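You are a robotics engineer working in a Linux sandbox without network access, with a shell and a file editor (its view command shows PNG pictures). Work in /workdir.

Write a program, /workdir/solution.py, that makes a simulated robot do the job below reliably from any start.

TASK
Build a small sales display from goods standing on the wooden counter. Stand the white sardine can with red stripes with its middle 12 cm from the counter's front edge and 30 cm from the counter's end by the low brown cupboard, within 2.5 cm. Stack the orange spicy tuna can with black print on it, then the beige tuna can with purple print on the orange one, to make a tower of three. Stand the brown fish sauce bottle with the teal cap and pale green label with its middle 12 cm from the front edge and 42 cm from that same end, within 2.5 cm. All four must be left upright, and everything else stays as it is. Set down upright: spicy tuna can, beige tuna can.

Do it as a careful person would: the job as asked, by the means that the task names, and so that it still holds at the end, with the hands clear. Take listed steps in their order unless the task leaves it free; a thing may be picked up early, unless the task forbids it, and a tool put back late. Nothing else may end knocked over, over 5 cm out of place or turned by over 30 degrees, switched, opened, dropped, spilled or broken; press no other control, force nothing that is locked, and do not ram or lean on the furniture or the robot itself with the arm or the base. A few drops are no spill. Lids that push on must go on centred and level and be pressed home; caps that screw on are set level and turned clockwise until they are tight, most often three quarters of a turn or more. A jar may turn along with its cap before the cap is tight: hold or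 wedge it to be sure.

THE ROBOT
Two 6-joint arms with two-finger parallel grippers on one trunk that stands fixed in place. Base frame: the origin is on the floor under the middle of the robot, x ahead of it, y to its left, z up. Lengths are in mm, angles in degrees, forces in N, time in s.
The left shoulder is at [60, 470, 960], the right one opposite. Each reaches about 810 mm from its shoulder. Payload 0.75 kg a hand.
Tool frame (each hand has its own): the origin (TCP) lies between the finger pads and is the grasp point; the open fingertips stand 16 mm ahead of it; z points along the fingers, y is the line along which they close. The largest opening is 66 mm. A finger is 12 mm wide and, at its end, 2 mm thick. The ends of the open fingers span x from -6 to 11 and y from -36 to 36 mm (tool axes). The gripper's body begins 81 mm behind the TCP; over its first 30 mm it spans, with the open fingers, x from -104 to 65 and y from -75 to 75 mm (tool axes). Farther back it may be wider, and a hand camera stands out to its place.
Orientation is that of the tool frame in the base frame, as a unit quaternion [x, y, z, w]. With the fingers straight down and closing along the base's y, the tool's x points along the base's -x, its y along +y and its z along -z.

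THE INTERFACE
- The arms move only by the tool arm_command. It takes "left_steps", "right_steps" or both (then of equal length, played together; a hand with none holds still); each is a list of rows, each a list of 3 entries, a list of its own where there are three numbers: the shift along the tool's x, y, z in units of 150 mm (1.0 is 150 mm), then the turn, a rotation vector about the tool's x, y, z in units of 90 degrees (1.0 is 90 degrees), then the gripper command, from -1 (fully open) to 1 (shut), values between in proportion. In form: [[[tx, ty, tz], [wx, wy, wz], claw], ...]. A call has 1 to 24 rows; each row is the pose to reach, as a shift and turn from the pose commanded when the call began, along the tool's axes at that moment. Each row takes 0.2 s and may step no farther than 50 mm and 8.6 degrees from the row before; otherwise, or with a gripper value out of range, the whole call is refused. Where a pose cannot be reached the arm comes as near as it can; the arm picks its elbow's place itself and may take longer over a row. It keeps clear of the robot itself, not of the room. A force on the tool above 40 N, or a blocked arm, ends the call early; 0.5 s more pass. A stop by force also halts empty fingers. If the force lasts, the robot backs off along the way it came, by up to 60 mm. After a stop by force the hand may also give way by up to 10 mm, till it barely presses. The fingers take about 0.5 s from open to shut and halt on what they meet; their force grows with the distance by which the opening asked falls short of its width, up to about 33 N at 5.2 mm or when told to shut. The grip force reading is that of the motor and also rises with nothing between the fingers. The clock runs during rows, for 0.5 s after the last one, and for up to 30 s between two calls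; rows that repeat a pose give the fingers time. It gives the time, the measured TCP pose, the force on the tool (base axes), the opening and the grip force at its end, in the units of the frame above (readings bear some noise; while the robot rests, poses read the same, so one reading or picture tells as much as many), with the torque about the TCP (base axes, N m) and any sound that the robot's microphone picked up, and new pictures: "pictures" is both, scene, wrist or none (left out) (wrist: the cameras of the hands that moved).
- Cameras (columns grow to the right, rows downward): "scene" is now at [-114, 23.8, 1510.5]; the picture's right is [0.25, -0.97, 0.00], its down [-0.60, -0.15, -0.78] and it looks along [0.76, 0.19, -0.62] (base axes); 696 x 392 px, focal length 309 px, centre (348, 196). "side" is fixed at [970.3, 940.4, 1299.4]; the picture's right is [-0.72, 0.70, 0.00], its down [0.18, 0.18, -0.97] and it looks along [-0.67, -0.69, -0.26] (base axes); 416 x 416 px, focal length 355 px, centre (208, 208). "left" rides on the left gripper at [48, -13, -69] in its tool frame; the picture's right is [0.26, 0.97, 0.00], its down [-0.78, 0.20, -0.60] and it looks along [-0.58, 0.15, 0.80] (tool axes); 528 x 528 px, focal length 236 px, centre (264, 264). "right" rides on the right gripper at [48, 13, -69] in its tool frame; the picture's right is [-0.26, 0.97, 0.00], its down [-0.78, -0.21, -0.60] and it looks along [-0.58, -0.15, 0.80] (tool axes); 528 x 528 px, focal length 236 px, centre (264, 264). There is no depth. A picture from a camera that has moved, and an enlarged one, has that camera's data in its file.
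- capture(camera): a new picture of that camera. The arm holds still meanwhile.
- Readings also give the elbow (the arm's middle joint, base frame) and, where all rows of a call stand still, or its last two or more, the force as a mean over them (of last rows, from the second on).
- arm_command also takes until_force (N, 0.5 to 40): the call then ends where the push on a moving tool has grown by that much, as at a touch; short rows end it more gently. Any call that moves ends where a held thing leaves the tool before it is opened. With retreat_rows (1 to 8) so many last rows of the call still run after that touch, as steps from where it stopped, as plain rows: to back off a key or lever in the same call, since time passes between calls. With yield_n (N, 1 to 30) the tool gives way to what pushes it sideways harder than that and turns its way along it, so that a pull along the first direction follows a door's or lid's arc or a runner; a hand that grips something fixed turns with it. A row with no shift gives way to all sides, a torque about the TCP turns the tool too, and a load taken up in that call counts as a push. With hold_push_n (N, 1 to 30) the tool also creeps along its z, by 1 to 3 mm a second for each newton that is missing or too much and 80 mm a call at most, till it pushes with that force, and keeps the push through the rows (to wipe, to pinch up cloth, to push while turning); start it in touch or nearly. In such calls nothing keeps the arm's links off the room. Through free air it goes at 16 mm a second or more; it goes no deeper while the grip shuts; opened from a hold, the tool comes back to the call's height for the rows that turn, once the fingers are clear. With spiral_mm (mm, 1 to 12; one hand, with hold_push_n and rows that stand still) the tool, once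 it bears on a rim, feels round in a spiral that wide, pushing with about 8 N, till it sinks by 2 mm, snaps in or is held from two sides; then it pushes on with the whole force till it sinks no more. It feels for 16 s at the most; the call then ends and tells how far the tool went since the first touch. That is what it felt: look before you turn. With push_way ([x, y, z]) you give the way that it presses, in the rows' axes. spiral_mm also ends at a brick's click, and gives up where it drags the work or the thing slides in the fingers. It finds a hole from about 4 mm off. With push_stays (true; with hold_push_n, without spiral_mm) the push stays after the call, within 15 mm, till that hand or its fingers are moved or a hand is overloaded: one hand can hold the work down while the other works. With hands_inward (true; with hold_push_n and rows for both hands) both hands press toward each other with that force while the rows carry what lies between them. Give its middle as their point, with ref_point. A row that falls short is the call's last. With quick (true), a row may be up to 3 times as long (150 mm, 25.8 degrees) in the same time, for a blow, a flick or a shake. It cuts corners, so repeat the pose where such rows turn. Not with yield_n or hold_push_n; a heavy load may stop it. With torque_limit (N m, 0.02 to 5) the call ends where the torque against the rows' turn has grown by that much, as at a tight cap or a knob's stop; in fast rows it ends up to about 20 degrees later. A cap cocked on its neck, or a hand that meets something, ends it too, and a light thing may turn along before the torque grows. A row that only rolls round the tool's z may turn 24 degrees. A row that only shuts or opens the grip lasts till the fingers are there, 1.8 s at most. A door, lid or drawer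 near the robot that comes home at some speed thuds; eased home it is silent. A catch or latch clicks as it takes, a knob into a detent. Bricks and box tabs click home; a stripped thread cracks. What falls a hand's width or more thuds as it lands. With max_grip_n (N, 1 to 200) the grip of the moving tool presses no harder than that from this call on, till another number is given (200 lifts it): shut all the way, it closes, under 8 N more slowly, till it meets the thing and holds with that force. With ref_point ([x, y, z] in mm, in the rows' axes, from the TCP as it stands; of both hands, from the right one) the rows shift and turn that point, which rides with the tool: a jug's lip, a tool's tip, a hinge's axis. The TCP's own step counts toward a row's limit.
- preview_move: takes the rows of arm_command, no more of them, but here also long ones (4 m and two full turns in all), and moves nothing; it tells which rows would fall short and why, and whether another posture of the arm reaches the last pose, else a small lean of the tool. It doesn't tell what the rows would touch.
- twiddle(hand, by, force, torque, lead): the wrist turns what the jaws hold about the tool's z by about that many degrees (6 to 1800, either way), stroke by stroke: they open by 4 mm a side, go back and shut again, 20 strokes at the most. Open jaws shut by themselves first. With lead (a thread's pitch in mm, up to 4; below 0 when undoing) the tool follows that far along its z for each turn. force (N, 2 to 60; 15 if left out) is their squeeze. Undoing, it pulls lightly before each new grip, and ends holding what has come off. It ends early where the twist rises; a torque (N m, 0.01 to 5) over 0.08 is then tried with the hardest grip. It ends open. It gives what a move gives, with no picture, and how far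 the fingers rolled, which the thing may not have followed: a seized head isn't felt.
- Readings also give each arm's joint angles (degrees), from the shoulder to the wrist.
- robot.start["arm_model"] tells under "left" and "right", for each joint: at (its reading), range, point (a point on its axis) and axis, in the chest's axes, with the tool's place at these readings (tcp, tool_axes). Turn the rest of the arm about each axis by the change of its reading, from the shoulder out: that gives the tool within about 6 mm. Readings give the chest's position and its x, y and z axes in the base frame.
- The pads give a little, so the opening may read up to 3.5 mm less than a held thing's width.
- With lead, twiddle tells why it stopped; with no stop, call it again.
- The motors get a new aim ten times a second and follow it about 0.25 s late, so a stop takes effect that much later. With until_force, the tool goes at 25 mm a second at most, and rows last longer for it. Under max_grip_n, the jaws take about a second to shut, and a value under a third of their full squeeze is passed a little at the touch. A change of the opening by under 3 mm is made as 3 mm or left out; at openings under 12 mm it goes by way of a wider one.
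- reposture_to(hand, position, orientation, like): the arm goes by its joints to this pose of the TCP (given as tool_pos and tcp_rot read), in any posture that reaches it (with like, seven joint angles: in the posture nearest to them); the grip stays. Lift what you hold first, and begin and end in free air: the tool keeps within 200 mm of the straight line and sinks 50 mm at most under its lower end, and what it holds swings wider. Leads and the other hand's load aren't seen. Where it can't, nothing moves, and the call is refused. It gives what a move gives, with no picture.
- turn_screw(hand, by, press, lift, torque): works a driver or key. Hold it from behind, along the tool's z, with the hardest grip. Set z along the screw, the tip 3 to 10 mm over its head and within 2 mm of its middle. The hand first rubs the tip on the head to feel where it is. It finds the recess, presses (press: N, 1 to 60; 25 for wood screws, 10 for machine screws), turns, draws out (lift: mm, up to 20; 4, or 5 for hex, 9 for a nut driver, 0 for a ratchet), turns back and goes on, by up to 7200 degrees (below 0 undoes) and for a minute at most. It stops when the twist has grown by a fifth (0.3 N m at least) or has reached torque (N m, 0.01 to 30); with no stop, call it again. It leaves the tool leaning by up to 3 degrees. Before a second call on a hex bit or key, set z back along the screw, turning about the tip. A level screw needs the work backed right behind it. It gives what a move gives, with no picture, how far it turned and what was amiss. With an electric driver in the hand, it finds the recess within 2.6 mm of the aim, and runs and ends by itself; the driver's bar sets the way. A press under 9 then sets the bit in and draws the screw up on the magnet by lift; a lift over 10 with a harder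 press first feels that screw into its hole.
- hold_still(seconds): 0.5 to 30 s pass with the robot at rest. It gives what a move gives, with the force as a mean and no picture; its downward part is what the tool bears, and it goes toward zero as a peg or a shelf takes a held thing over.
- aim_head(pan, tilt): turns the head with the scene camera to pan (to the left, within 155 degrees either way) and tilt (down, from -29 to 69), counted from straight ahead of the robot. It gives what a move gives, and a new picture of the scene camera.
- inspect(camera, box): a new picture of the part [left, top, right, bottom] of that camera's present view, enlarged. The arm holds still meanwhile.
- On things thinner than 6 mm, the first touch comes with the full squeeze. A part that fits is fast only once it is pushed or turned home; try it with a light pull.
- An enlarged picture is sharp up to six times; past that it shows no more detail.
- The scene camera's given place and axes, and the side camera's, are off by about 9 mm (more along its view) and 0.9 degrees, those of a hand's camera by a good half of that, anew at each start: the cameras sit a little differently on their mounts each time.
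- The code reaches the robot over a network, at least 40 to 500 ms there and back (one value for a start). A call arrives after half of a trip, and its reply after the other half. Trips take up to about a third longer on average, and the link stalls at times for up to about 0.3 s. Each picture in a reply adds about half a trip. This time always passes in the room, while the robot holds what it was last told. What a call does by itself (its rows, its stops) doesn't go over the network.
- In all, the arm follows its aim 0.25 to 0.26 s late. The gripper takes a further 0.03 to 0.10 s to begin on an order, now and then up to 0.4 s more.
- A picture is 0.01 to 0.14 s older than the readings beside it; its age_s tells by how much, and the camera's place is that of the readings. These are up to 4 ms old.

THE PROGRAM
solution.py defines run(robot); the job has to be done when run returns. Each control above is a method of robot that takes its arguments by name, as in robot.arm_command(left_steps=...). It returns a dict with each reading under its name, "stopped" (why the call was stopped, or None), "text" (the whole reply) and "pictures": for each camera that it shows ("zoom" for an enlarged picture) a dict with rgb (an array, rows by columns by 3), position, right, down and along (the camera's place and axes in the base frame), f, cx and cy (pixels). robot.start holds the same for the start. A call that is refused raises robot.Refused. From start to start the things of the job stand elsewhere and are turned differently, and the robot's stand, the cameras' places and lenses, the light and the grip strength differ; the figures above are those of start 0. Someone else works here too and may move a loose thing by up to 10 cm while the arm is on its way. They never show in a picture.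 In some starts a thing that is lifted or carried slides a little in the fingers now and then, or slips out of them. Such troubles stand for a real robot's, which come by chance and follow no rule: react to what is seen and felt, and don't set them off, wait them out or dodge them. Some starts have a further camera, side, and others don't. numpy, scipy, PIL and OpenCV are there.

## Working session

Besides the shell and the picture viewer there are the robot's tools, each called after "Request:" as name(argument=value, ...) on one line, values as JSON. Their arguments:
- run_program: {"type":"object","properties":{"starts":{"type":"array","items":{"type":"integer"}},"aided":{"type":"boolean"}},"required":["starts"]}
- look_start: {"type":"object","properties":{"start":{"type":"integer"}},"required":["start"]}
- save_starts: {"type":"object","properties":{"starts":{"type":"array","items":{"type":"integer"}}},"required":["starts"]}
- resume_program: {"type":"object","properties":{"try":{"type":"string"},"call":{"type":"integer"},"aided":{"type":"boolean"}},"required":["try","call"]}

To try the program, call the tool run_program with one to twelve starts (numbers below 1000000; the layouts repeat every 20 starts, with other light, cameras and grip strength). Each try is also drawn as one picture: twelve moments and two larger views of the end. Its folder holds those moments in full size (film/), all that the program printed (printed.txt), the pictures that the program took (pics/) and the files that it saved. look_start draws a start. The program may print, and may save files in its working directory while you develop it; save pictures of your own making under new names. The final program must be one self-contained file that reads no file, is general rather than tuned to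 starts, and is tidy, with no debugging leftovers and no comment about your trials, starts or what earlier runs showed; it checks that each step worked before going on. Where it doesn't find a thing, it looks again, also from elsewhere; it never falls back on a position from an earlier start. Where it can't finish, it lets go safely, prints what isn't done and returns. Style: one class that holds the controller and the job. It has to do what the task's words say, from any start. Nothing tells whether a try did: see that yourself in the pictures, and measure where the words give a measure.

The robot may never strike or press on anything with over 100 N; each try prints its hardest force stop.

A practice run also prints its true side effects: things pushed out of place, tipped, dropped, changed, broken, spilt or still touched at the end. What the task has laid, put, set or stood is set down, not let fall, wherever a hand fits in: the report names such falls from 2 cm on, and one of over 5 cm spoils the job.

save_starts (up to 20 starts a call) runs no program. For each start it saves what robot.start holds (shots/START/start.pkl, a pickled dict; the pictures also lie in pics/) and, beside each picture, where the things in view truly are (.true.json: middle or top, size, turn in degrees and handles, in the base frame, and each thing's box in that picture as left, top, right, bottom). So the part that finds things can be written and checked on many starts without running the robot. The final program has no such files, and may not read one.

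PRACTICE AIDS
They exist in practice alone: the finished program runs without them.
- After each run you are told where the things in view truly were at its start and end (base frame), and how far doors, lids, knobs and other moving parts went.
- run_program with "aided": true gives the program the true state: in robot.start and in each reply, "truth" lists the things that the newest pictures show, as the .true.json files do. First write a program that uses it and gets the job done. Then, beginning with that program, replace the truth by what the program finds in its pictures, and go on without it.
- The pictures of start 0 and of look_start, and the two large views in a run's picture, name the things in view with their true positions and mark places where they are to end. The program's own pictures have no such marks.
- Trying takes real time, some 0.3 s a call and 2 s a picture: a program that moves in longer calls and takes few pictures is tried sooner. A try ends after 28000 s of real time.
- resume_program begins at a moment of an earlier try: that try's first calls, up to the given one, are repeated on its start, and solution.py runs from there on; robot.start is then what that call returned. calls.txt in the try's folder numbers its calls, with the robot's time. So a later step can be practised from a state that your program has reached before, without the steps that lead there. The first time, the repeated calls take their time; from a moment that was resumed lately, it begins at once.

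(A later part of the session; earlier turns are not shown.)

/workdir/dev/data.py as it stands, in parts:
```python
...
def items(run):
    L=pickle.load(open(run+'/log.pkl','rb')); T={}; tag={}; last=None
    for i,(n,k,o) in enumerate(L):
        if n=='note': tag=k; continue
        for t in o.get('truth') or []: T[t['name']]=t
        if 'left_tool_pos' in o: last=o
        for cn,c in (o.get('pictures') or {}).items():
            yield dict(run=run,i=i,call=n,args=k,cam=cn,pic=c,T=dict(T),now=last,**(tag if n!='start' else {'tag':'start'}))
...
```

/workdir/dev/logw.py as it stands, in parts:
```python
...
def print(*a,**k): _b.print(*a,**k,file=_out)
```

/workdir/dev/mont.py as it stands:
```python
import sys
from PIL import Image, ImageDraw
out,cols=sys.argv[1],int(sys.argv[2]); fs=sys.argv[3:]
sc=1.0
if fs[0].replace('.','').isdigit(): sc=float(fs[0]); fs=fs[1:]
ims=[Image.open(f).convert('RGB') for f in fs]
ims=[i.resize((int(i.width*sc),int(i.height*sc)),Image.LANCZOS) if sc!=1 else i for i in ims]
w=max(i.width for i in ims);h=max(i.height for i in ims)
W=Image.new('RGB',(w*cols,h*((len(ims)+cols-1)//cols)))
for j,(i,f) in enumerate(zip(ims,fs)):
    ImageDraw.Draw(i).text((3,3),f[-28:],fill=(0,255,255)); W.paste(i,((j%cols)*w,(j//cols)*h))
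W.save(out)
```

Request:
run_program(starts=[232,233,234,235,236,237,238,239,280,281,286,289])

```text
start 232: the program ran to its end; ended at 294 s after 190 calls; force stops 0; side effects: none; picture: runs/023_start232/film.png
truly, at the start (base frame, mm): sardine can middle [481.0, 258.0, 888.0], turned 111.0 degrees; counter front top [405.0, -269.0, 845.0], turned -90.0 degrees; spicy tuna can middle [333.0, 267.0, 889.0], turned 2.0 degrees; tuna can middle [457.0, -171.0, 889.0], turned 56.0 degrees; fish sauce bottle middle [350.0, -179.0, 930.0], turned -98.0 degrees; fish sauce cap middle [350.0, -179.0, 1011.0], turned -98.0 degrees; refill bottle cap middle [600.0, -175.0, 1033.0], turned -90.0 degrees; credit slip pad middle [605.0, 170.0, 849.0], turned -93.0 degrees; empty refill bottle middle [600.0, -175.0, 942.0], turned -90.0 degrees; coin middle [575.0, 40.0, 846.0], turned -90.0 degrees; calculator middle [630.0, 320.0, 855.0], turned -86.0 degrees; credit slip middle [600.0, -78.0, 846.0], its own corners [[535.0, -114.0, 845.0], [662.0, -118.0, 845.0], [665.0, -42.0, 845.0], [538.0, -38.0, 845.0]], 100% lying open; coin middle [630.0, 0.0, 846.0], turned -40.0 degrees; top counter drawer middle [539.0, 138.0, 731.0], slid to 0.0 (shut 0.0, open 475.0)
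truly, at the end (base frame, mm): sardine can middle [401.0, 98.0, 888.0], turned 88.0 degrees; counter front top [405.0, -269.0, 845.0], turned -90.0 degrees; spicy tuna can middle [400.0, 96.0, 975.0], turned 6.0 degrees; tuna can middle [398.0, 97.0, 1063.0], turned 90.0 degrees; fish sauce bottle middle [406.0, -20.0, 930.0], turned -100.0 degrees; refill bottle cap middle [600.0, -175.0, 1033.0], turned -90.0 degrees; fish sauce cap middle [406.0, -20.0, 1011.0], turned -100.0 degrees; empty refill bottle middle [600.0, -175.0, 942.0], turned -90.0 degrees; kitchen scale tare button middle [569.0, -505.0, 864.0], slid to -0.0 (shut 0.0, open 2.0); calculator middle [630.0, 320.0, 855.0], turned -86.0 degrees; soy sauce cap middle [580.0, -715.0, 1033.0], turned -160.0 degrees
truly, parts that move: top counter drawer slides from 0 (shut) to 475 (open) mm: 0 at the start, 0 to 0 on the way, 0 at the end; kitchen scale tare button slides from 0 (shut) to 2 (open) mm: -0 at the start, -0 to -0 on the way, -0 at the end; ink pad lid turns from 0 (shut) to 180 (open) degrees: 180 at the start, 180 to 180 on the way, 180 at the end; second counter drawer slides from 0 (shut) to 475 (open) mm: 0 at the start, 0 to 0 on the way, 0 at the end
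The sardine can is in place.
The spicy tuna can is in place.
The beige tuna can is in place.
The fish sauce bottle is in place.

start 233: the program ran to its end; ended at 311 s after 175 calls; force stops 0; side effects: none; picture: runs/023_start233/film.png
truly, at the start (base frame, mm): sardine can middle [567.0, 251.0, 888.0], turned -104.0 degrees; counter front top [505.0, -269.0, 845.0], turned -90.0 degrees; spicy tuna can middle [466.0, 244.0, 889.0], turned 139.0 degrees; tuna can middle [543.0, -91.0, 889.0], turned 147.0 degrees; fish sauce bottle middle [582.0, -197.0, 930.0], turned -56.0 degrees; fish sauce cap middle [582.0, -197.0, 1011.0], turned -56.0 degrees; refill bottle cap middle [700.0, -175.0, 1033.0], turned -90.0 degrees
truly, at the end (base frame, mm): sardine can middle [500.0, 97.0, 888.0], turned -133.0 degrees; counter front top [505.0, -269.0, 845.0], turned -90.0 degrees; spicy tuna can middle [501.0, 96.0, 975.0], turned 128.0 degrees; tuna can middle [499.0, 97.0, 1063.0], turned 156.0 degrees; fish sauce bottle middle [503.0, -21.0, 930.0], turned -38.0 degrees; refill bottle cap middle [700.0, -175.0, 1033.0], turned -90.0 degrees; fish sauce cap middle [503.0, -21.0, 1011.0], turned -38.0 degrees
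truly, parts that move: top counter drawer slides from 0 (shut) to 475 (open) mm: 0 at the start, 0 to 0 on the way, 0 at the end; ink pad lid turns from 0 (shut) to 180 (open) degrees: 180 at the start, 180 to 180 on the way, 180 at the end; second counter drawer slides from 0 (shut) to 475 (open) mm: 0 at the start, 0 to 0 on the way, 0 at the end; cash box key turns from 0 (shut) to 90 (open) degrees: 0 at the start, 0 to 0 on the way, 0 at the end
The sardine can is in place.
The spicy tuna can is in place.
The beige tuna can is in place.
The fish sauce bottle is in place.

start 234: the program ran to its end; ended at 352 s after 197 calls; force stops 0; side effects: none; picture: runs/023_start234/film.png
truly, at the start (base frame, mm): sardine can middle [529.0, 227.0, 888.0], turned -140.0 degrees; counter front top [505.0, -269.0, 845.0], turned -90.0 degrees; spicy tuna can middle [416.0, 215.0, 889.0], turned -81.0 degrees; tuna can middle [553.0, -219.0, 889.0], turned -6.0 degrees; fish sauce bottle middle [468.0, -164.0, 930.0], turned -139.0 degrees; fish sauce cap middle [468.0, -164.0, 1011.0], turned -139.0 degrees; refill bottle cap middle [700.0, -175.0, 1033.0], turned -90.0 degrees
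truly, at the end (base frame, mm): sardine can middle [501.0, 102.0, 888.0], turned -124.0 degrees; counter front top [505.0, -269.0, 845.0], turned -90.0 degrees; spicy tuna can middle [504.0, 100.0, 975.0], turned -85.0 degrees; tuna can middle [505.0, 100.0, 1063.0], turned -64.0 degrees; fish sauce bottle middle [500.0, -21.0, 930.0], turned -131.0 degrees; refill bottle cap middle [700.0, -175.0, 1033.0], turned -90.0 degrees; fish sauce cap middle [500.0, -21.0, 1011.0], turned -131.0 degrees
truly, parts that move: top counter drawer slides from 0 (shut) to 475 (open) mm: 0 at the start, 0 to 0 on the way, 0 at the end; ink pad lid turns from 0 (shut) to 180 (open) degrees: 180 at the start, 180 to 180 on the way, 180 at the end; second counter drawer slides from 0 (shut) to 475 (open) mm: 0 at the start, 0 to 0 on the way, 0 at the end
The sardine can is in place.
The spicy tuna can is in place.
The beige tuna can is in place.
The fish sauce bottle is in place.

start 235: the program ran to its end; ended at 315 s after 175 calls; force stops 0; side effects: none; picture: runs/023_start235/film.png
truly, at the start (base frame, mm): sardine can middle [536.0, 169.0, 888.0], turned 133.0 degrees; counter front top [455.0, -319.0, 845.0], turned -90.0 degrees; spicy tuna can middle [399.0, 144.0, 889.0], turned 22.0 degrees; tuna can middle [513.0, -65.0, 889.0], turned 21.0 degrees; fish sauce bottle middle [439.0, -256.0, 930.0], turned 125.0 degrees; fish sauce cap middle [439.0, -256.0, 1011.0], turned 125.0 degrees; refill bottle cap middle [650.0, -225.0, 1033.0], turned -90.0 degrees; credit slip pad middle [655.0, 120.0, 849.0], turned -93.0 degrees; empty refill bottle middle [650.0, -225.0, 942.0], turned -90.0 degrees; coin middle [625.0, -10.0, 846.0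], turned -90.0 degrees
truly, at the end (base frame, mm): sardine can middle [448.0, 50.0, 888.0], turned -179.0 degrees; counter front top [455.0, -319.0, 845.0], turned -90.0 degrees; spicy tuna can middle [450.0, 48.0, 975.0], turned 48.0 degrees; tuna can middle [449.0, 48.0, 1063.0], turned 34.0 degrees; fish sauce bottle middle [457.0, -70.0, 930.0], turned 141.0 degrees; refill bottle cap middle [650.0, -225.0, 1033.0], turned -90.0 degrees; fish sauce cap middle [457.0, -70.0, 1011.0], turned 141.0 degrees; empty refill bottle middle [650.0, -225.0, 942.0], turned -90.0 degrees
truly, parts that move: top counter drawer slides from 0 (shut) to 475 (open) mm: 0 at the start, 0 to 0 on the way, 0 at the end; ink pad lid turns from 0 (shut) to 180 (open) degrees: 180 at the start, 180 to 180 on the way, 180 at the end; second counter drawer slides from 0 (shut) to 475 (open) mm: 0 at the start, 0 to 0 on the way, 0 at the end; kitchen scale tare button slides from 0 (shut) to 2 (open) mm: -0 at the start, -0 to -0 on the way, -0 at the end
The sardine can is in place.
The spicy tuna can is in place.
The beige tuna can is in place.
The fish sauce bottle is in place.

start 236: the program ran to its end; ended at 292 s after 189 calls; force stops 0; side effects: none; picture: runs/023_start236/film.png
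truly, at the start (base frame, mm): sardine can middle [493.0, 179.0, 888.0], turned -7.0 degrees; counter front top [405.0, -319.0, 845.0], turned -90.0 degrees; spicy tuna can middle [364.0, 182.0, 889.0], turned 60.0 degrees; tuna can middle [474.0, -148.0, 889.0], turned -41.0 degrees; fish sauce bottle middle [367.0, -191.0, 930.0], turned -56.0 degrees; fish sauce cap middle [367.0, -191.0, 1011.0], turned -56.0 degrees; refill bottle cap middle [600.0, -225.0, 1033.0], turned -90.0 degrees; empty refill bottle middle [600.0, -225.0, 942.0], turned -90.0 degrees; credit slip pad middle [605.0, 120.0, 849.0], turned -93.0 degrees; coin middle [575.0, -10.0, 846.0], turned -90.0 degrees; credit slip middle [600.0, -128.0, 846.0], its own corners [[535.0, -164.0, 845.0], [662.0, -168.0, 845.0], [665.0, -92.0, 845.0], [538.0, -88.0, 845.0]], 100% lying open; calculator middle [630.0, 270.0, 855.0], turned -86.0 degrees; coin middle [630.0, -50.0, 846.0], turned -40.0 degrees
truly, at the end (base frame, mm): sardine can middle [397.0, 43.0, 888.0], turned 4.0 degrees; counter front top [405.0, -319.0, 845.0], turned -90.0 degrees; spicy tuna can middle [398.0, 40.0, 975.0], turned 52.0 degrees; tuna can middle [399.0, 43.0, 1063.0], turned -20.0 degrees; fish sauce bottle middle [401.0, -67.0, 930.0], turned -51.0 degrees; refill bottle cap middle [600.0, -225.0, 1033.0], turned -90.0 degrees; fish sauce cap middle [401.0, -67.0, 1011.0], turned -51.0 degrees; empty refill bottle middle [600.0, -225.0, 942.0], turned -90.0 degrees; rice scoop middle [670.0, -340.0, 866.0], turned 2.0 degrees
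truly, parts that move: kitchen scale tare button slides from 0 (shut) to 2 (open) mm: -0 at the start, -0 to -0 on the way, -0 at the end; top counter drawer slides from 0 (shut) to 475 (open) mm: 0 at the start, 0 to 0 on the way, 0 at the end; ink pad lid turns from 0 (shut) to 180 (open) degrees: 180 at the start, 180 to 180 on the way, 180 at the end; second counter drawer slides from 0 (shut) to 475 (open) mm: 0 at the start, 0 to 0 on the way, 0 at the end; left counter cupboard door turns from 0 (shut) to 108 (open) degrees: 0 at the start, 0 to 0 on the way, 0 at the end
The sardine can is in place.
The spicy tuna can is in place.
The beige tuna can is in place.
The fish sauce bottle is in place.

start 237: the program ran to its end; ended at 300 s after 150 calls; force stops 0; side effects: none; picture: runs/023_start237/film.png
truly, at the start (base frame, mm): sardine can middle [559.0, 191.0, 888.0], turned -50.0 degrees; counter front top [505.0, -369.0, 845.0], turned -90.0 degrees; spicy tuna can middle [430.0, 187.0, 889.0], turned 151.0 degrees; tuna can middle [549.0, -191.0, 889.0], turned -43.0 degrees; fish sauce bottle middle [518.0, -297.0, 930.0], turned 92.0 degrees; fish sauce cap middle [518.0, -297.0, 1011.0], turned 92.0 degrees
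truly, at the end (base frame, mm): sardine can middle [503.0, 0.0, 888.0], turned -52.0 degrees; counter front top [505.0, -369.0, 845.0], turned -90.0 degrees; spicy tuna can middle [503.0, -1.0, 975.0], turned 140.0 degrees; tuna can middle [504.0, -1.0, 1063.0], turned 35.0 degrees; fish sauce bottle middle [503.0, -122.0, 930.0], turned 110.0 degrees; fish sauce cap middle [503.0, -122.0, 1011.0], turned 110.0 degrees; refill bottle cap middle [700.0, -275.0, 1033.0], turned -90.0 degrees; empty refill bottle middle [700.0, -275.0, 942.0], turned -90.0 degrees
truly, parts that move: top counter drawer slides from 0 (shut) to 475 (open) mm: 0 at the start, 0 to 0 on the way, 0 at the end; ink pad lid turns from 0 (shut) to 180 (open) degrees: 180 at the start, 180 to 180 on the way, 180 at the end; second counter drawer slides from 0 (shut) to 475 (open) mm: 0 at the start, 0 to 0 on the way, 0 at the end; kitchen scale tare button slides from 0 (shut) to 2 (open) mm: -0 at the start, -0 to -0 on the way, -0 at the end
The sardine can is in place.
The spicy tuna can is in place.
The beige tuna can is in place.
The fish sauce bottle is in place.

start 238: the program ran to its end; ended at 296 s after 161 calls; force stops 0; side effects: none; picture: runs/023_start238/film.png
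truly, at the start (base frame, mm): sardine can middle [532.0, 136.0, 888.0], turned -42.0 degrees; counter front top [455.0, -319.0, 845.0], turned -90.0 degrees; spicy tuna can middle [393.0, 152.0, 889.0], turned -20.0 degrees; tuna can middle [531.0, -88.0, 889.0], turned -24.0 degrees; fish sauce bottle middle [441.0, -243.0, 930.0], turned 17.0 degrees; fish sauce cap middle [441.0, -243.0, 1011.0], turned 17.0 degrees; refill bottle cap middle [650.0, -225.0, 1033.0], turned -90.0 degrees; empty refill bottle middle [650.0, -225.0, 942.0], turned -90.0 degrees; coin middle [625.0, -10.0, 846.0], turned -90.0 degrees
truly, at the end (base frame, mm): sardine can middle [447.0, 55.0, 888.0], turned 0.0 degrees; counter front top [455.0, -319.0, 845.0], turned -90.0 degrees; spicy tuna can middle [448.0, 56.0, 975.0], turned -18.0 degrees; tuna can middle [448.0, 56.0, 1063.0], turned 18.0 degrees; fish sauce bottle middle [443.0, -72.0, 930.0], turned 30.0 degrees; refill bottle cap middle [650.0, -225.0, 1033.0], turned -90.0 degrees; fish sauce cap middle [443.0, -72.0, 1011.0], turned 30.0 degrees; empty refill bottle middle [650.0, -225.0, 942.0], turned -90.0 degrees
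truly, parts that move: top counter drawer slides from 0 (shut) to 475 (open) mm: 0 at the start, 0 to 0 on the way, 0 at the end; ink pad lid turns from 0 (shut) to 180 (open) degrees: 180 at the start, 180 to 180 on the way, 180 at the end; second counter drawer slides from 0 (shut) to 475 (open) mm: 0 at the start, 0 to 0 on the way, 0 at the end; kitchen scale tare button slides from 0 (shut) to 2 (open) mm: -0 at the start, -0 to -0 on the way, -0 at the end
The sardine can is in place.
The spicy tuna can is in place.
The beige tuna can is in place.
The fish sauce bottle is in place.

start 239: the program ran to its end; ended at 269 s after 154 calls; force stops 0; side effects: none; picture: runs/023_start239/film.png
truly, at the start (base frame, mm): sardine can middle [506.0, 192.0, 888.0], turned 84.0 degrees; counter front top [455.0, -319.0, 845.0], turned -90.0 degrees; spicy tuna can middle [394.0, 176.0, 889.0], turned -177.0 degrees; tuna can middle [477.0, -95.0, 889.0], turned -16.0 degrees; fish sauce bottle middle [475.0, -238.0, 930.0], turned 180.0 degrees; fish sauce cap middle [475.0, -238.0, 1011.0], turned 180.0 degrees; refill bottle cap middle [650.0, -225.0, 1033.0], turned -90.0 degrees; coin middle [625.0, -10.0, 846.0], turned -90.0 degrees; credit slip pad middle [655.0, 120.0, 849.0], turned -93.0 degrees; empty refill bottle middle [650.0, -225.0, 942.0], turned -90.0 degrees
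truly, at the end (base frame, mm): sardine can middle [448.0, 48.0, 888.0], turned 86.0 degrees; counter front top [455.0, -319.0, 845.0], turned -90.0 degrees; spicy tuna can middle [446.0, 44.0, 975.0], turned 177.0 degrees; tuna can middle [445.0, 44.0, 1063.0], turned 11.0 degrees; fish sauce bottle middle [436.0, -66.0, 930.0], turned -160.0 degrees; refill bottle cap middle [650.0, -225.0, 1033.0], turned -90.0 degrees; fish sauce cap middle [436.0, -66.0, 1011.0], turned -160.0 degrees; empty refill bottle middle [650.0, -225.0, 942.0], turned -90.0 degrees
truly, parts that move: top counter drawer slides from 0 (shut) to 475 (open) mm: 0 at the start, 0 to 0 on the way, 0 at the end; ink pad lid turns from 0 (shut) to 180 (open) degrees: 180 at the start, 180 to 180 on the way, 180 at the end; second counter drawer slides from 0 (shut) to 475 (open) mm: 0 at the start, 0 to 0 on the way, 0 at the end
The sardine can is in place.
The spicy tuna can is in place.
The beige tuna can is in place.
The fish sauce bottle is in place.

start 280: the program ran to its end; ended at 319 s after 199 calls; force stops 0; side effects: none; picture: runs/023_start280/film.png
truly, at the start (base frame, mm): sardine can middle [588.0, 199.0, 888.0], turned -134.0 degrees; counter front top [505.0, -319.0, 845.0], turned -90.0 degrees; spicy tuna can middle [460.0, 222.0, 889.0], turned -88.0 degrees; tuna can middle [578.0, -66.0, 889.0], turned -64.0 degrees; fish sauce bottle middle [532.0, -252.0, 930.0], turned -107.0 degrees; fish sauce cap middle [532.0, -252.0, 1011.0], turned -107.0 degrees; refill bottle cap middle [700.0, -225.0, 1033.0], turned -90.0 degrees
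truly, at the end (base frame, mm): sardine can middle [499.0, 49.0, 888.0], turned -123.0 degrees; counter front top [505.0, -319.0, 845.0], turned -90.0 degrees; spicy tuna can middle [498.0, 49.0, 975.0], turned -74.0 degrees; tuna can middle [496.0, 50.0, 1063.0], turned -38.0 degrees; fish sauce bottle middle [491.0, -73.0, 930.0], turned -87.0 degrees; fish sauce cap middle [491.0, -73.0, 1011.0], turned -87.0 degrees; refill bottle cap middle [700.0, -225.0, 1033.0], turned -90.0 degrees
truly, parts that move: top counter drawer slides from 0 (shut) to 475 (open) mm: 0 at the start, 0 to 0 on the way, 0 at the end; ink pad lid turns from 0 (shut) to 180 (open) degrees: 180 at the start, 180 to 180 on the way, 180 at the end; second counter drawer slides from 0 (shut) to 475 (open) mm: 0 at the start, 0 to 0 on the way, 0 at the end; kitchen scale tare button slides from 0 (shut) to 2 (open) mm: -0 at the start, -0 to -0 on the way, -0 at the end
The sardine can is in place.
The spicy tuna can is in place.
The beige tuna can is in place.
The fish sauce bottle is in place.

start 281: the program ran to its end; ended at 297 s after 182 calls; force stops 0; side effects: none; picture: runs/023_start281/film.png
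truly, at the start (base frame, mm): sardine can middle [485.0, 122.0, 888.0], turned 88.0 degrees; counter front top [455.0, -319.0, 845.0], turned -90.0 degrees; spicy tuna can middle [376.0, 153.0, 889.0], turned 99.0 degrees; tuna can middle [505.0, -152.0, 889.0], turned 170.0 degrees; fish sauce bottle middle [405.0, -221.0, 930.0], turned -128.0 degrees; fish sauce cap middle [405.0, -221.0, 1011.0], turned -128.0 degrees; refill bottle cap middle [650.0, -225.0, 1033.0], turned -90.0 degrees; empty refill bottle middle [650.0, -225.0, 942.0], turned -90.0 degrees; coin middle [625.0, -10.0, 846.0], turned -90.0 degrees
truly, at the end (base frame, mm): sardine can middle [448.0, 49.0, 888.0], turned 89.0 degrees; counter front top [455.0, -319.0, 845.0], turned -90.0 degrees; spicy tuna can middle [447.0, 48.0, 975.0], turned 99.0 degrees; tuna can middle [446.0, 49.0, 1063.0], turned -157.0 degrees; fish sauce bottle middle [441.0, -68.0, 930.0], turned -118.0 degrees; refill bottle cap middle [650.0, -225.0, 1033.0], turned -90.0 degrees; fish sauce cap middle [441.0, -68.0, 1011.0], turned -118.0 degrees; empty refill bottle middle [650.0, -225.0, 942.0], turned -90.0 degrees
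truly, parts that move: top counter drawer slides from 0 (shut) to 475 (open) mm: 0 at the start, 0 to 0 on the way, 0 at the end; second counter drawer slides from 0 (shut) to 475 (open) mm: 0 at the start, 0 to 0 on the way, 0 at the end; kitchen scale tare button slides from 0 (shut) to 2 (open) mm: -0 at the start, -0 to -0 on the way, -0 at the end; left counter cupboard door turns from 0 (shut) to 108 (open) degrees: 0 at the start, 0 to 0 on the way, 0 at the end
The sardine can is in place.
The spicy tuna can is in place.
The beige tuna can is in place.
The fish sauce bottle is in place.

start 286: the program ran to its end; ended at 247 s after 158 calls; force stops 0; side effects: none; picture: runs/023_start286/film.png
truly, at the start (base frame, mm): sardine can middle [471.0, 231.0, 888.0], turned 40.0 degrees; counter front top [405.0, -319.0, 845.0], turned -90.0 degrees; spicy tuna can middle [361.0, 192.0, 889.0], turned 6.0 degrees; tuna can middle [447.0, -141.0, 889.0], turned 83.0 degrees; fish sauce bottle middle [462.0, -242.0, 930.0], turned 42.0 degrees; fish sauce cap middle [462.0, -242.0, 1011.0], turned 42.0 degrees; refill bottle cap middle [600.0, -225.0, 1033.0], turned -90.0 degrees; empty refill bottle middle [600.0, -225.0, 942.0], turned -90.0 degrees; credit slip pad middle [605.0, 120.0, 849.0], turned -93.0 degrees; coin middle [575.0, -10.0, 846.0], turned -90.0 degrees; credit slip middle [600.0, -128.0, 846.0], its own corners [[535.0, -164.0, 845.0], [662.0, -168.0, 845.0], [665.0, -92.0, 845.0], [538.0, -88.0, 845.0]], 100% lying open; calculator middle [630.0, 270.0, 855.0], turned -86.0 degrees; coin middle [630.0, -50.0, 846.0], turned -40.0 degrees
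truly, at the end (base frame, mm): sardine can middle [404.0, 48.0, 888.0], turned 28.0 degrees; counter front top [405.0, -319.0, 845.0], turned -90.0 degrees; spicy tuna can middle [404.0, 47.0, 975.0], turned 5.0 degrees; tuna can middle [407.0, 45.0, 1063.0], turned 147.0 degrees; fish sauce bottle middle [399.0, -77.0, 930.0], turned 63.0 degrees; refill bottle cap middle [600.0, -225.0, 1033.0], turned -90.0 degrees; fish sauce cap middle [399.0, -77.0, 1011.0], turned 63.0 degrees; empty refill bottle middle [600.0, -225.0, 942.0], turned -90.0 degrees; calculator middle [630.0, 270.0, 855.0], turned -86.0 degrees
truly, parts that move: kitchen scale tare button slides from 0 (shut) to 2 (open) mm: -0 at the start, -0 to -0 on the way, -0 at the end; top counter drawer slides from 0 (shut) to 475 (open) mm: 0 at the start, 0 to 0 on the way, 0 at the end; ink pad lid turns from 0 (shut) to 180 (open) degrees: 180 at the start, 180 to 180 on the way, 180 at the end; second counter drawer slides from 0 (shut) to 475 (open) mm: 0 at the start, 0 to 0 on the way, 0 at the end
The sardine can is in place.
The spicy tuna can is in place.
The beige tuna can is in place.
The fish sauce bottle is in place.

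start 289: the program ran to its end; ended at 317 s after 187 calls; force stops 0; side effects: none; picture: runs/023_start289/film.png
truly, at the start (base frame, mm): sardine can middle [520.0, 165.0, 888.0], turned -114.0 degrees; counter front top [455.0, -319.0, 845.0], turned -90.0 degrees; spicy tuna can middle [405.0, 188.0, 889.0], turned -2.0 degrees; tuna can middle [510.0, -185.0, 889.0], turned 79.0 degrees; fish sauce bottle middle [413.0, -205.0, 930.0], turned -79.0 degrees; fish sauce cap middle [413.0, -205.0, 1011.0], turned -79.0 degrees; refill bottle cap middle [650.0, -225.0, 1033.0], turned -90.0 degrees; credit slip pad middle [655.0, 120.0, 849.0], turned -93.0 degrees; empty refill bottle middle [650.0, -225.0, 942.0], turned -90.0 degrees; coin middle [625.0, -10.0, 846.0], turned -90.0 degrees
truly, at the end (base frame, mm): sardine can middle [453.0, 47.0, 888.0], turned -121.0 degrees; counter front top [455.0, -319.0, 845.0], turned -90.0 degrees; spicy tuna can middle [455.0, 50.0, 975.0], turned -11.0 degrees; tuna can middle [454.0, 52.0, 1063.0], turned 114.0 degrees; fish sauce bottle middle [446.0, -72.0, 930.0], turned -73.0 degrees; refill bottle cap middle [650.0, -225.0, 1033.0], turned -90.0 degrees; fish sauce cap middle [446.0, -72.0, 1011.0], turned -73.0 degrees; empty refill bottle middle [650.0, -225.0, 942.0], turned -90.0 degrees
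truly, parts that move: top counter drawer slides from 0 (shut) to 475 (open) mm: 0 at the start, 0 to 0 on the way, 0 at the end; ink pad lid turns from 0 (shut) to 180 (open) degrees: 180 at the start, 180 to 180 on the way, 180 at the end; second counter drawer slides from 0 (shut) to 475 (open) mm: 0 at the start, 0 to 0 on the way, 0 at the end; kitchen scale tare button slides from 0 (shut) to 2 (open) mm: -0 at the start, -0 to -0 on the way, -0 at the end
The sardine can is in place.
The spicy tuna can is in place.
The beige tuna can is in place.
The fish sauce bottle is in place.
```

```bash
cd /workdir/dev; python3 - <<'E'
import numpy as np
T={232:((405,-269),(401,98),(400,96),(398,97),(406,-20)),233:((505,-269),(500,97),(501,96),(499,97),(503,-21)),
234:((505,-269),(501,102),(504,100),(505,100),(500,-21)),235:((455,-319),(448,50),(450,48),(449,48),(457,-70)),
236:((405,-319),(397,43),(398,40),(399,43),(401,-67)),237:((505,-369),(503,0),(503,-1),(504,-1),(503,-122)),
238:((455,-319),(447,55),(448,56),(448,56),(443,-72)),239:((455,-319),(448,48),(446,44),(445,44),(436,-66)),
280:((505,-319),(499,49),(498,49),(496,50),(491,-73)),281:((455,-319),(448,49),(447,48),(446,49),(441,-68)),
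286:((405,-319),(404,48),(404,47),(407,45),(399,-77)),289:((455,-319),(453,47),(455,50),(454,52),(446,-72))}
n=np.linalg.norm
for s,v in T.items():
    t,a,b,c,d=map(np.array,v)
    print(s,'sardine %.0f bottle %.0f  stack offsets %.0f %.0f'%(n(a-t-[-10,370]),n(d-t-[-10,250]),n(b-a),n(c-b)))
E
python3 events.py 023; cmp ../solution.py ../runs/023_start232/solution.py && echo same file
```

```text
232 sardine 7 bottle 11  stack offsets 2 2
233 sardine 6 bottle 8  stack offsets 1 2
234 sardine 6 bottle 5  stack offsets 4 1
235 sardine 3 bottle 12  stack offsets 3 1
236 sardine 8 bottle 6  stack offsets 3 3
237 sardine 8 bottle 9  stack offsets 1 1
238 sardine 4 bottle 4  stack offsets 1 0
239 sardine 4 bottle 9  stack offsets 4 1
280 sardine 4 bottle 6  stack offsets 1 2
281 sardine 4 bottle 4  stack offsets 1 1
286 sardine 9 bottle 9  stack offsets 1 4
289 sardine 9 bottle 3  stack offsets 4 2
023_start232 [032 l 3 held] [074 l 4 held 4 stack] [119 r 3 held] [158 r 4 held 5 stack] [201 r 3 held CHANGE 205:0.9/-2,-23 208:0.9/-2,-23]
023_start233 [017 l no grip, 3 looks] [049 l 5 held] [093 l 4 held 4 stack] [147 l 3 held 4 stack] [187 r 3 held]
023_start234 [033 l 3 held] [073 l 4 held 4 stack] [121 r 5 held] [169 l 5 held 4 stack] [213 r 3 held CHANGE 220:0.6/-11,-24]
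023_start235 [034 l 2 held] [056 l no grip, 3 looks] [097 l 4 held 4 stack] [147 r 4 held 3 stack] [188 r 3 held]
023_start236 [032 l 3 held] [073 l 4 held 4 stack] [119 r 2 held] [159 r 4 held 4 stack] [202 r 3 held]
023_start237 [033 l 3 held] [074 l 4 held 3 stack] [122 r 4 held 3 stack] [164 r 2 held]
023_start238 [036 l 3 held] [078 l 4 held 5 stack] [129 r 5 held 4 stack CHANGE 138:0.7/-5,-39 141:0.6/6,11] [173 r 2 held]
023_start239 [033 l 3 held] [073 l 4 held 4 stack] [122 r 4 held 3 stack] [164 r 3 held]
023_start280 [035 l 3 held] [062 r no grip, 1 looks] [085 l 2 held] [124 l 4 held 4 stack] [174 r 5 held 3 stack] [216 r 2 held]
023_start281 [035 r 2 held] [076 l 4 held 4 stack] [120 r 2 held] [156 r 4 held 3 stack] [195 r 3 held CHANGE 202:0.8/0,-24]
023_start286 [032 l 3 held] [076 l 4 held 5 stack] [129 r 4 held 2 stack] [170 r 2 held]
023_start289 [034 l 3 held] [073 l 4 held 4 stack] [124 r 3 held] [160 r 4 held 3 stack] [200 r 3 held]
same file
```

```bash
cd /workdir/runs; p(){ ls 023_start$1/pics/$2_*.png; }; python3 ../dev/mont.py /tmp/s1.png 6 0.5 $(p 232 201) $(p 232 205) $(p 234 213) $(p 234 220) $(p 281 195) $(p 281 202) $(p 238 129) $(ls 023_start238/pics/13[1-9]_right.png 023_start238/pics/141_right.png | tail -5)
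for s in 233:017 235:056 280:062; do ls 023_start${s%:*}/pics/*.png | xargs -n1 basename | awk -v a=${s#*:} '{n=substr($0,1,3)+0; if(n>=a-6 && n<=a+22) printf "%s ", $0} END{print ""}'; done
```

```text
011_zoom.png 012_zoom.png 013_zoom.png 014_zoom.png 017_left.png 020_left.png 022_left.png 026_zoom.png 027_zoom.png 028_zoom.png 029_zoom.png 030_zoom.png 031_zoom.png 034_left.png 036_left.png 039_left.png 
051_zoom.png 052_zoom.png 053_zoom.png 056_right.png 059_left.png 061_left.png 064_left.png 069_zoom.png 070_zoom.png 072_zoom.png 073_zoom.png 074_zoom.png 075_zoom.png 078_right.png 
056_zoom.png 058_zoom.png 059_zoom.png 062_right.png 065_zoom.png 066_zoom.png 067_zoom.png 068_zoom.png 069_zoom.png 070_zoom.png 073_left.png 075_left.png 078_left.png 080_left.png 082_left.png 
```

View /tmp/s1.png

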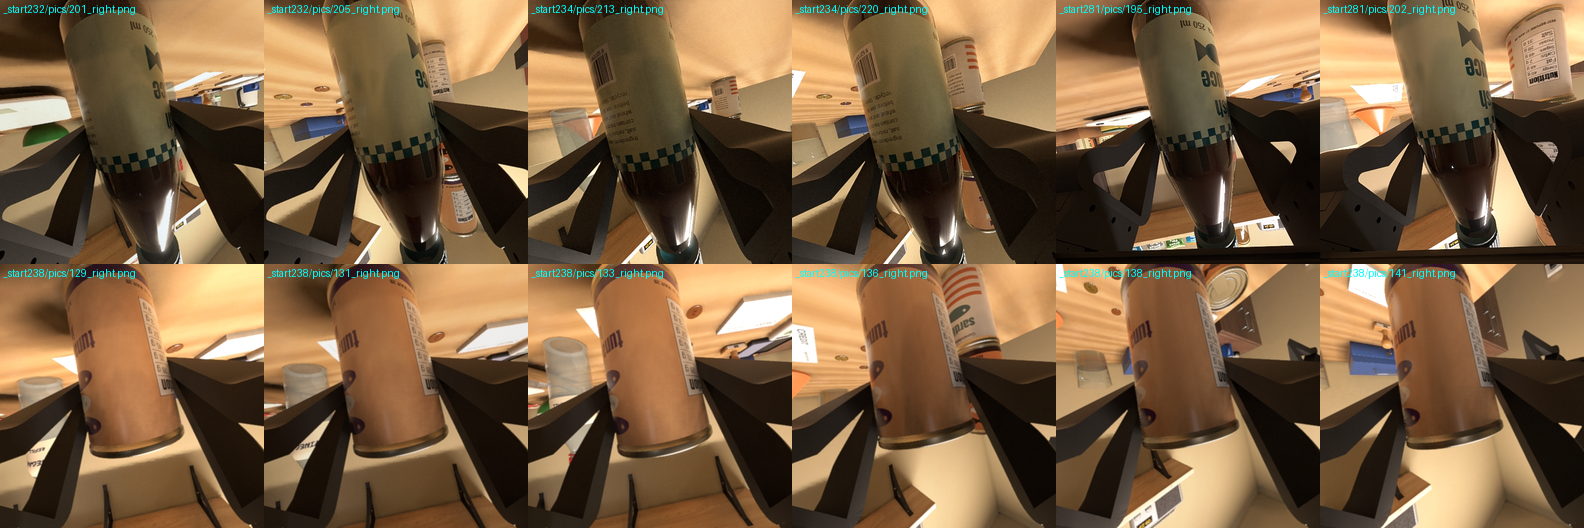

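```bash
cd /workdir/runs; p(){ ls 023_start$1/pics/$2_*.png; }; python3 ../dev/mont.py /tmp/s2.png 5 0.5 $(p 233 010) $(p 233 017) $(p 233 020) $(p 233 022) $(p 233 030)  $(p 235 010) $(p 235 059) $(p 235 061) $(p 235 064) $(p 235 074) $(p 280 010) $(p 280 058) $(p 280 059) $(p 280 062) $(p 280 069)
```

```text
(no output)
```

View /tmp/s2.png

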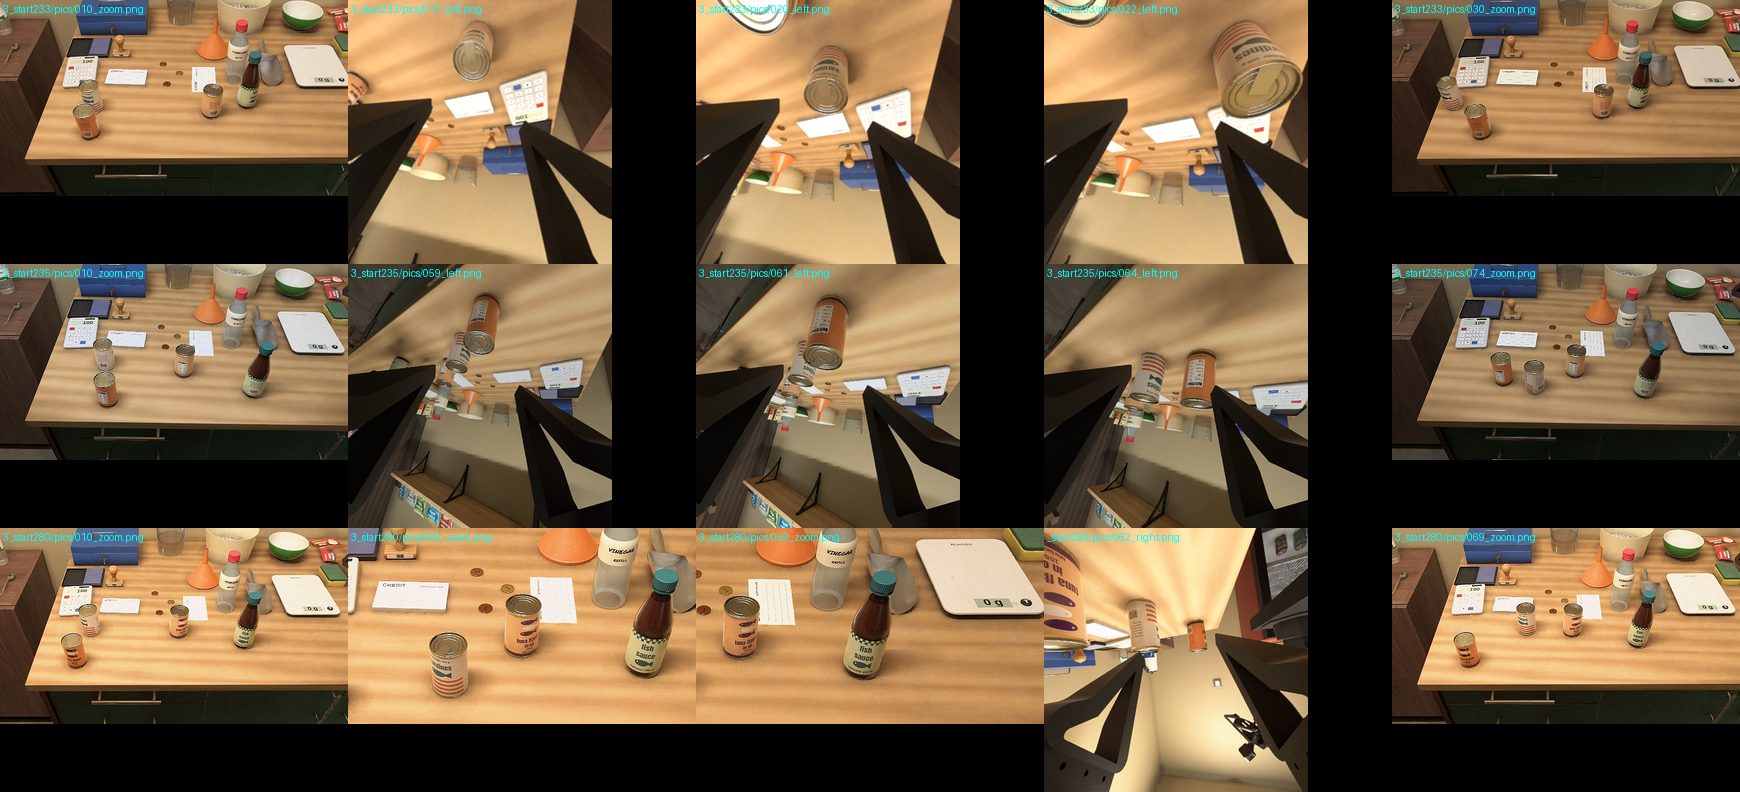

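View /workdir/runs/023_start280/film.png

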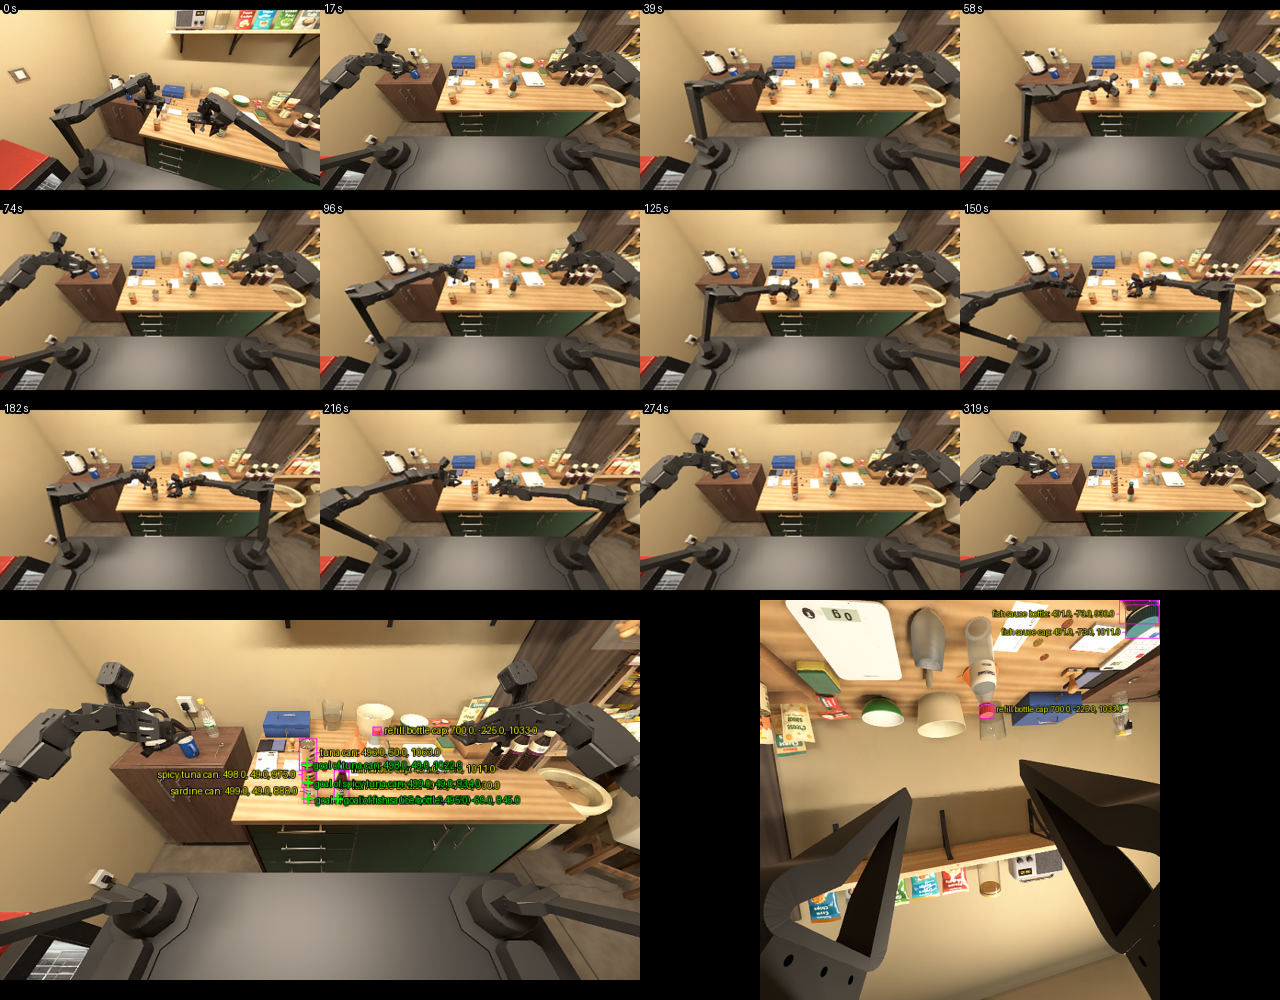

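```bash
cd /workdir; cmp solution.py runs/023_start289/solution.py && echo "solution.py is the file that was tried"; grep -nE "open\(|pickle|truth|say\(|debug" solution.py | wc -l; grep -c "^class " solution.py; wc -l solution.py
```

```text
solution.py is the file that was tried
0
1
1335 solution.py
```

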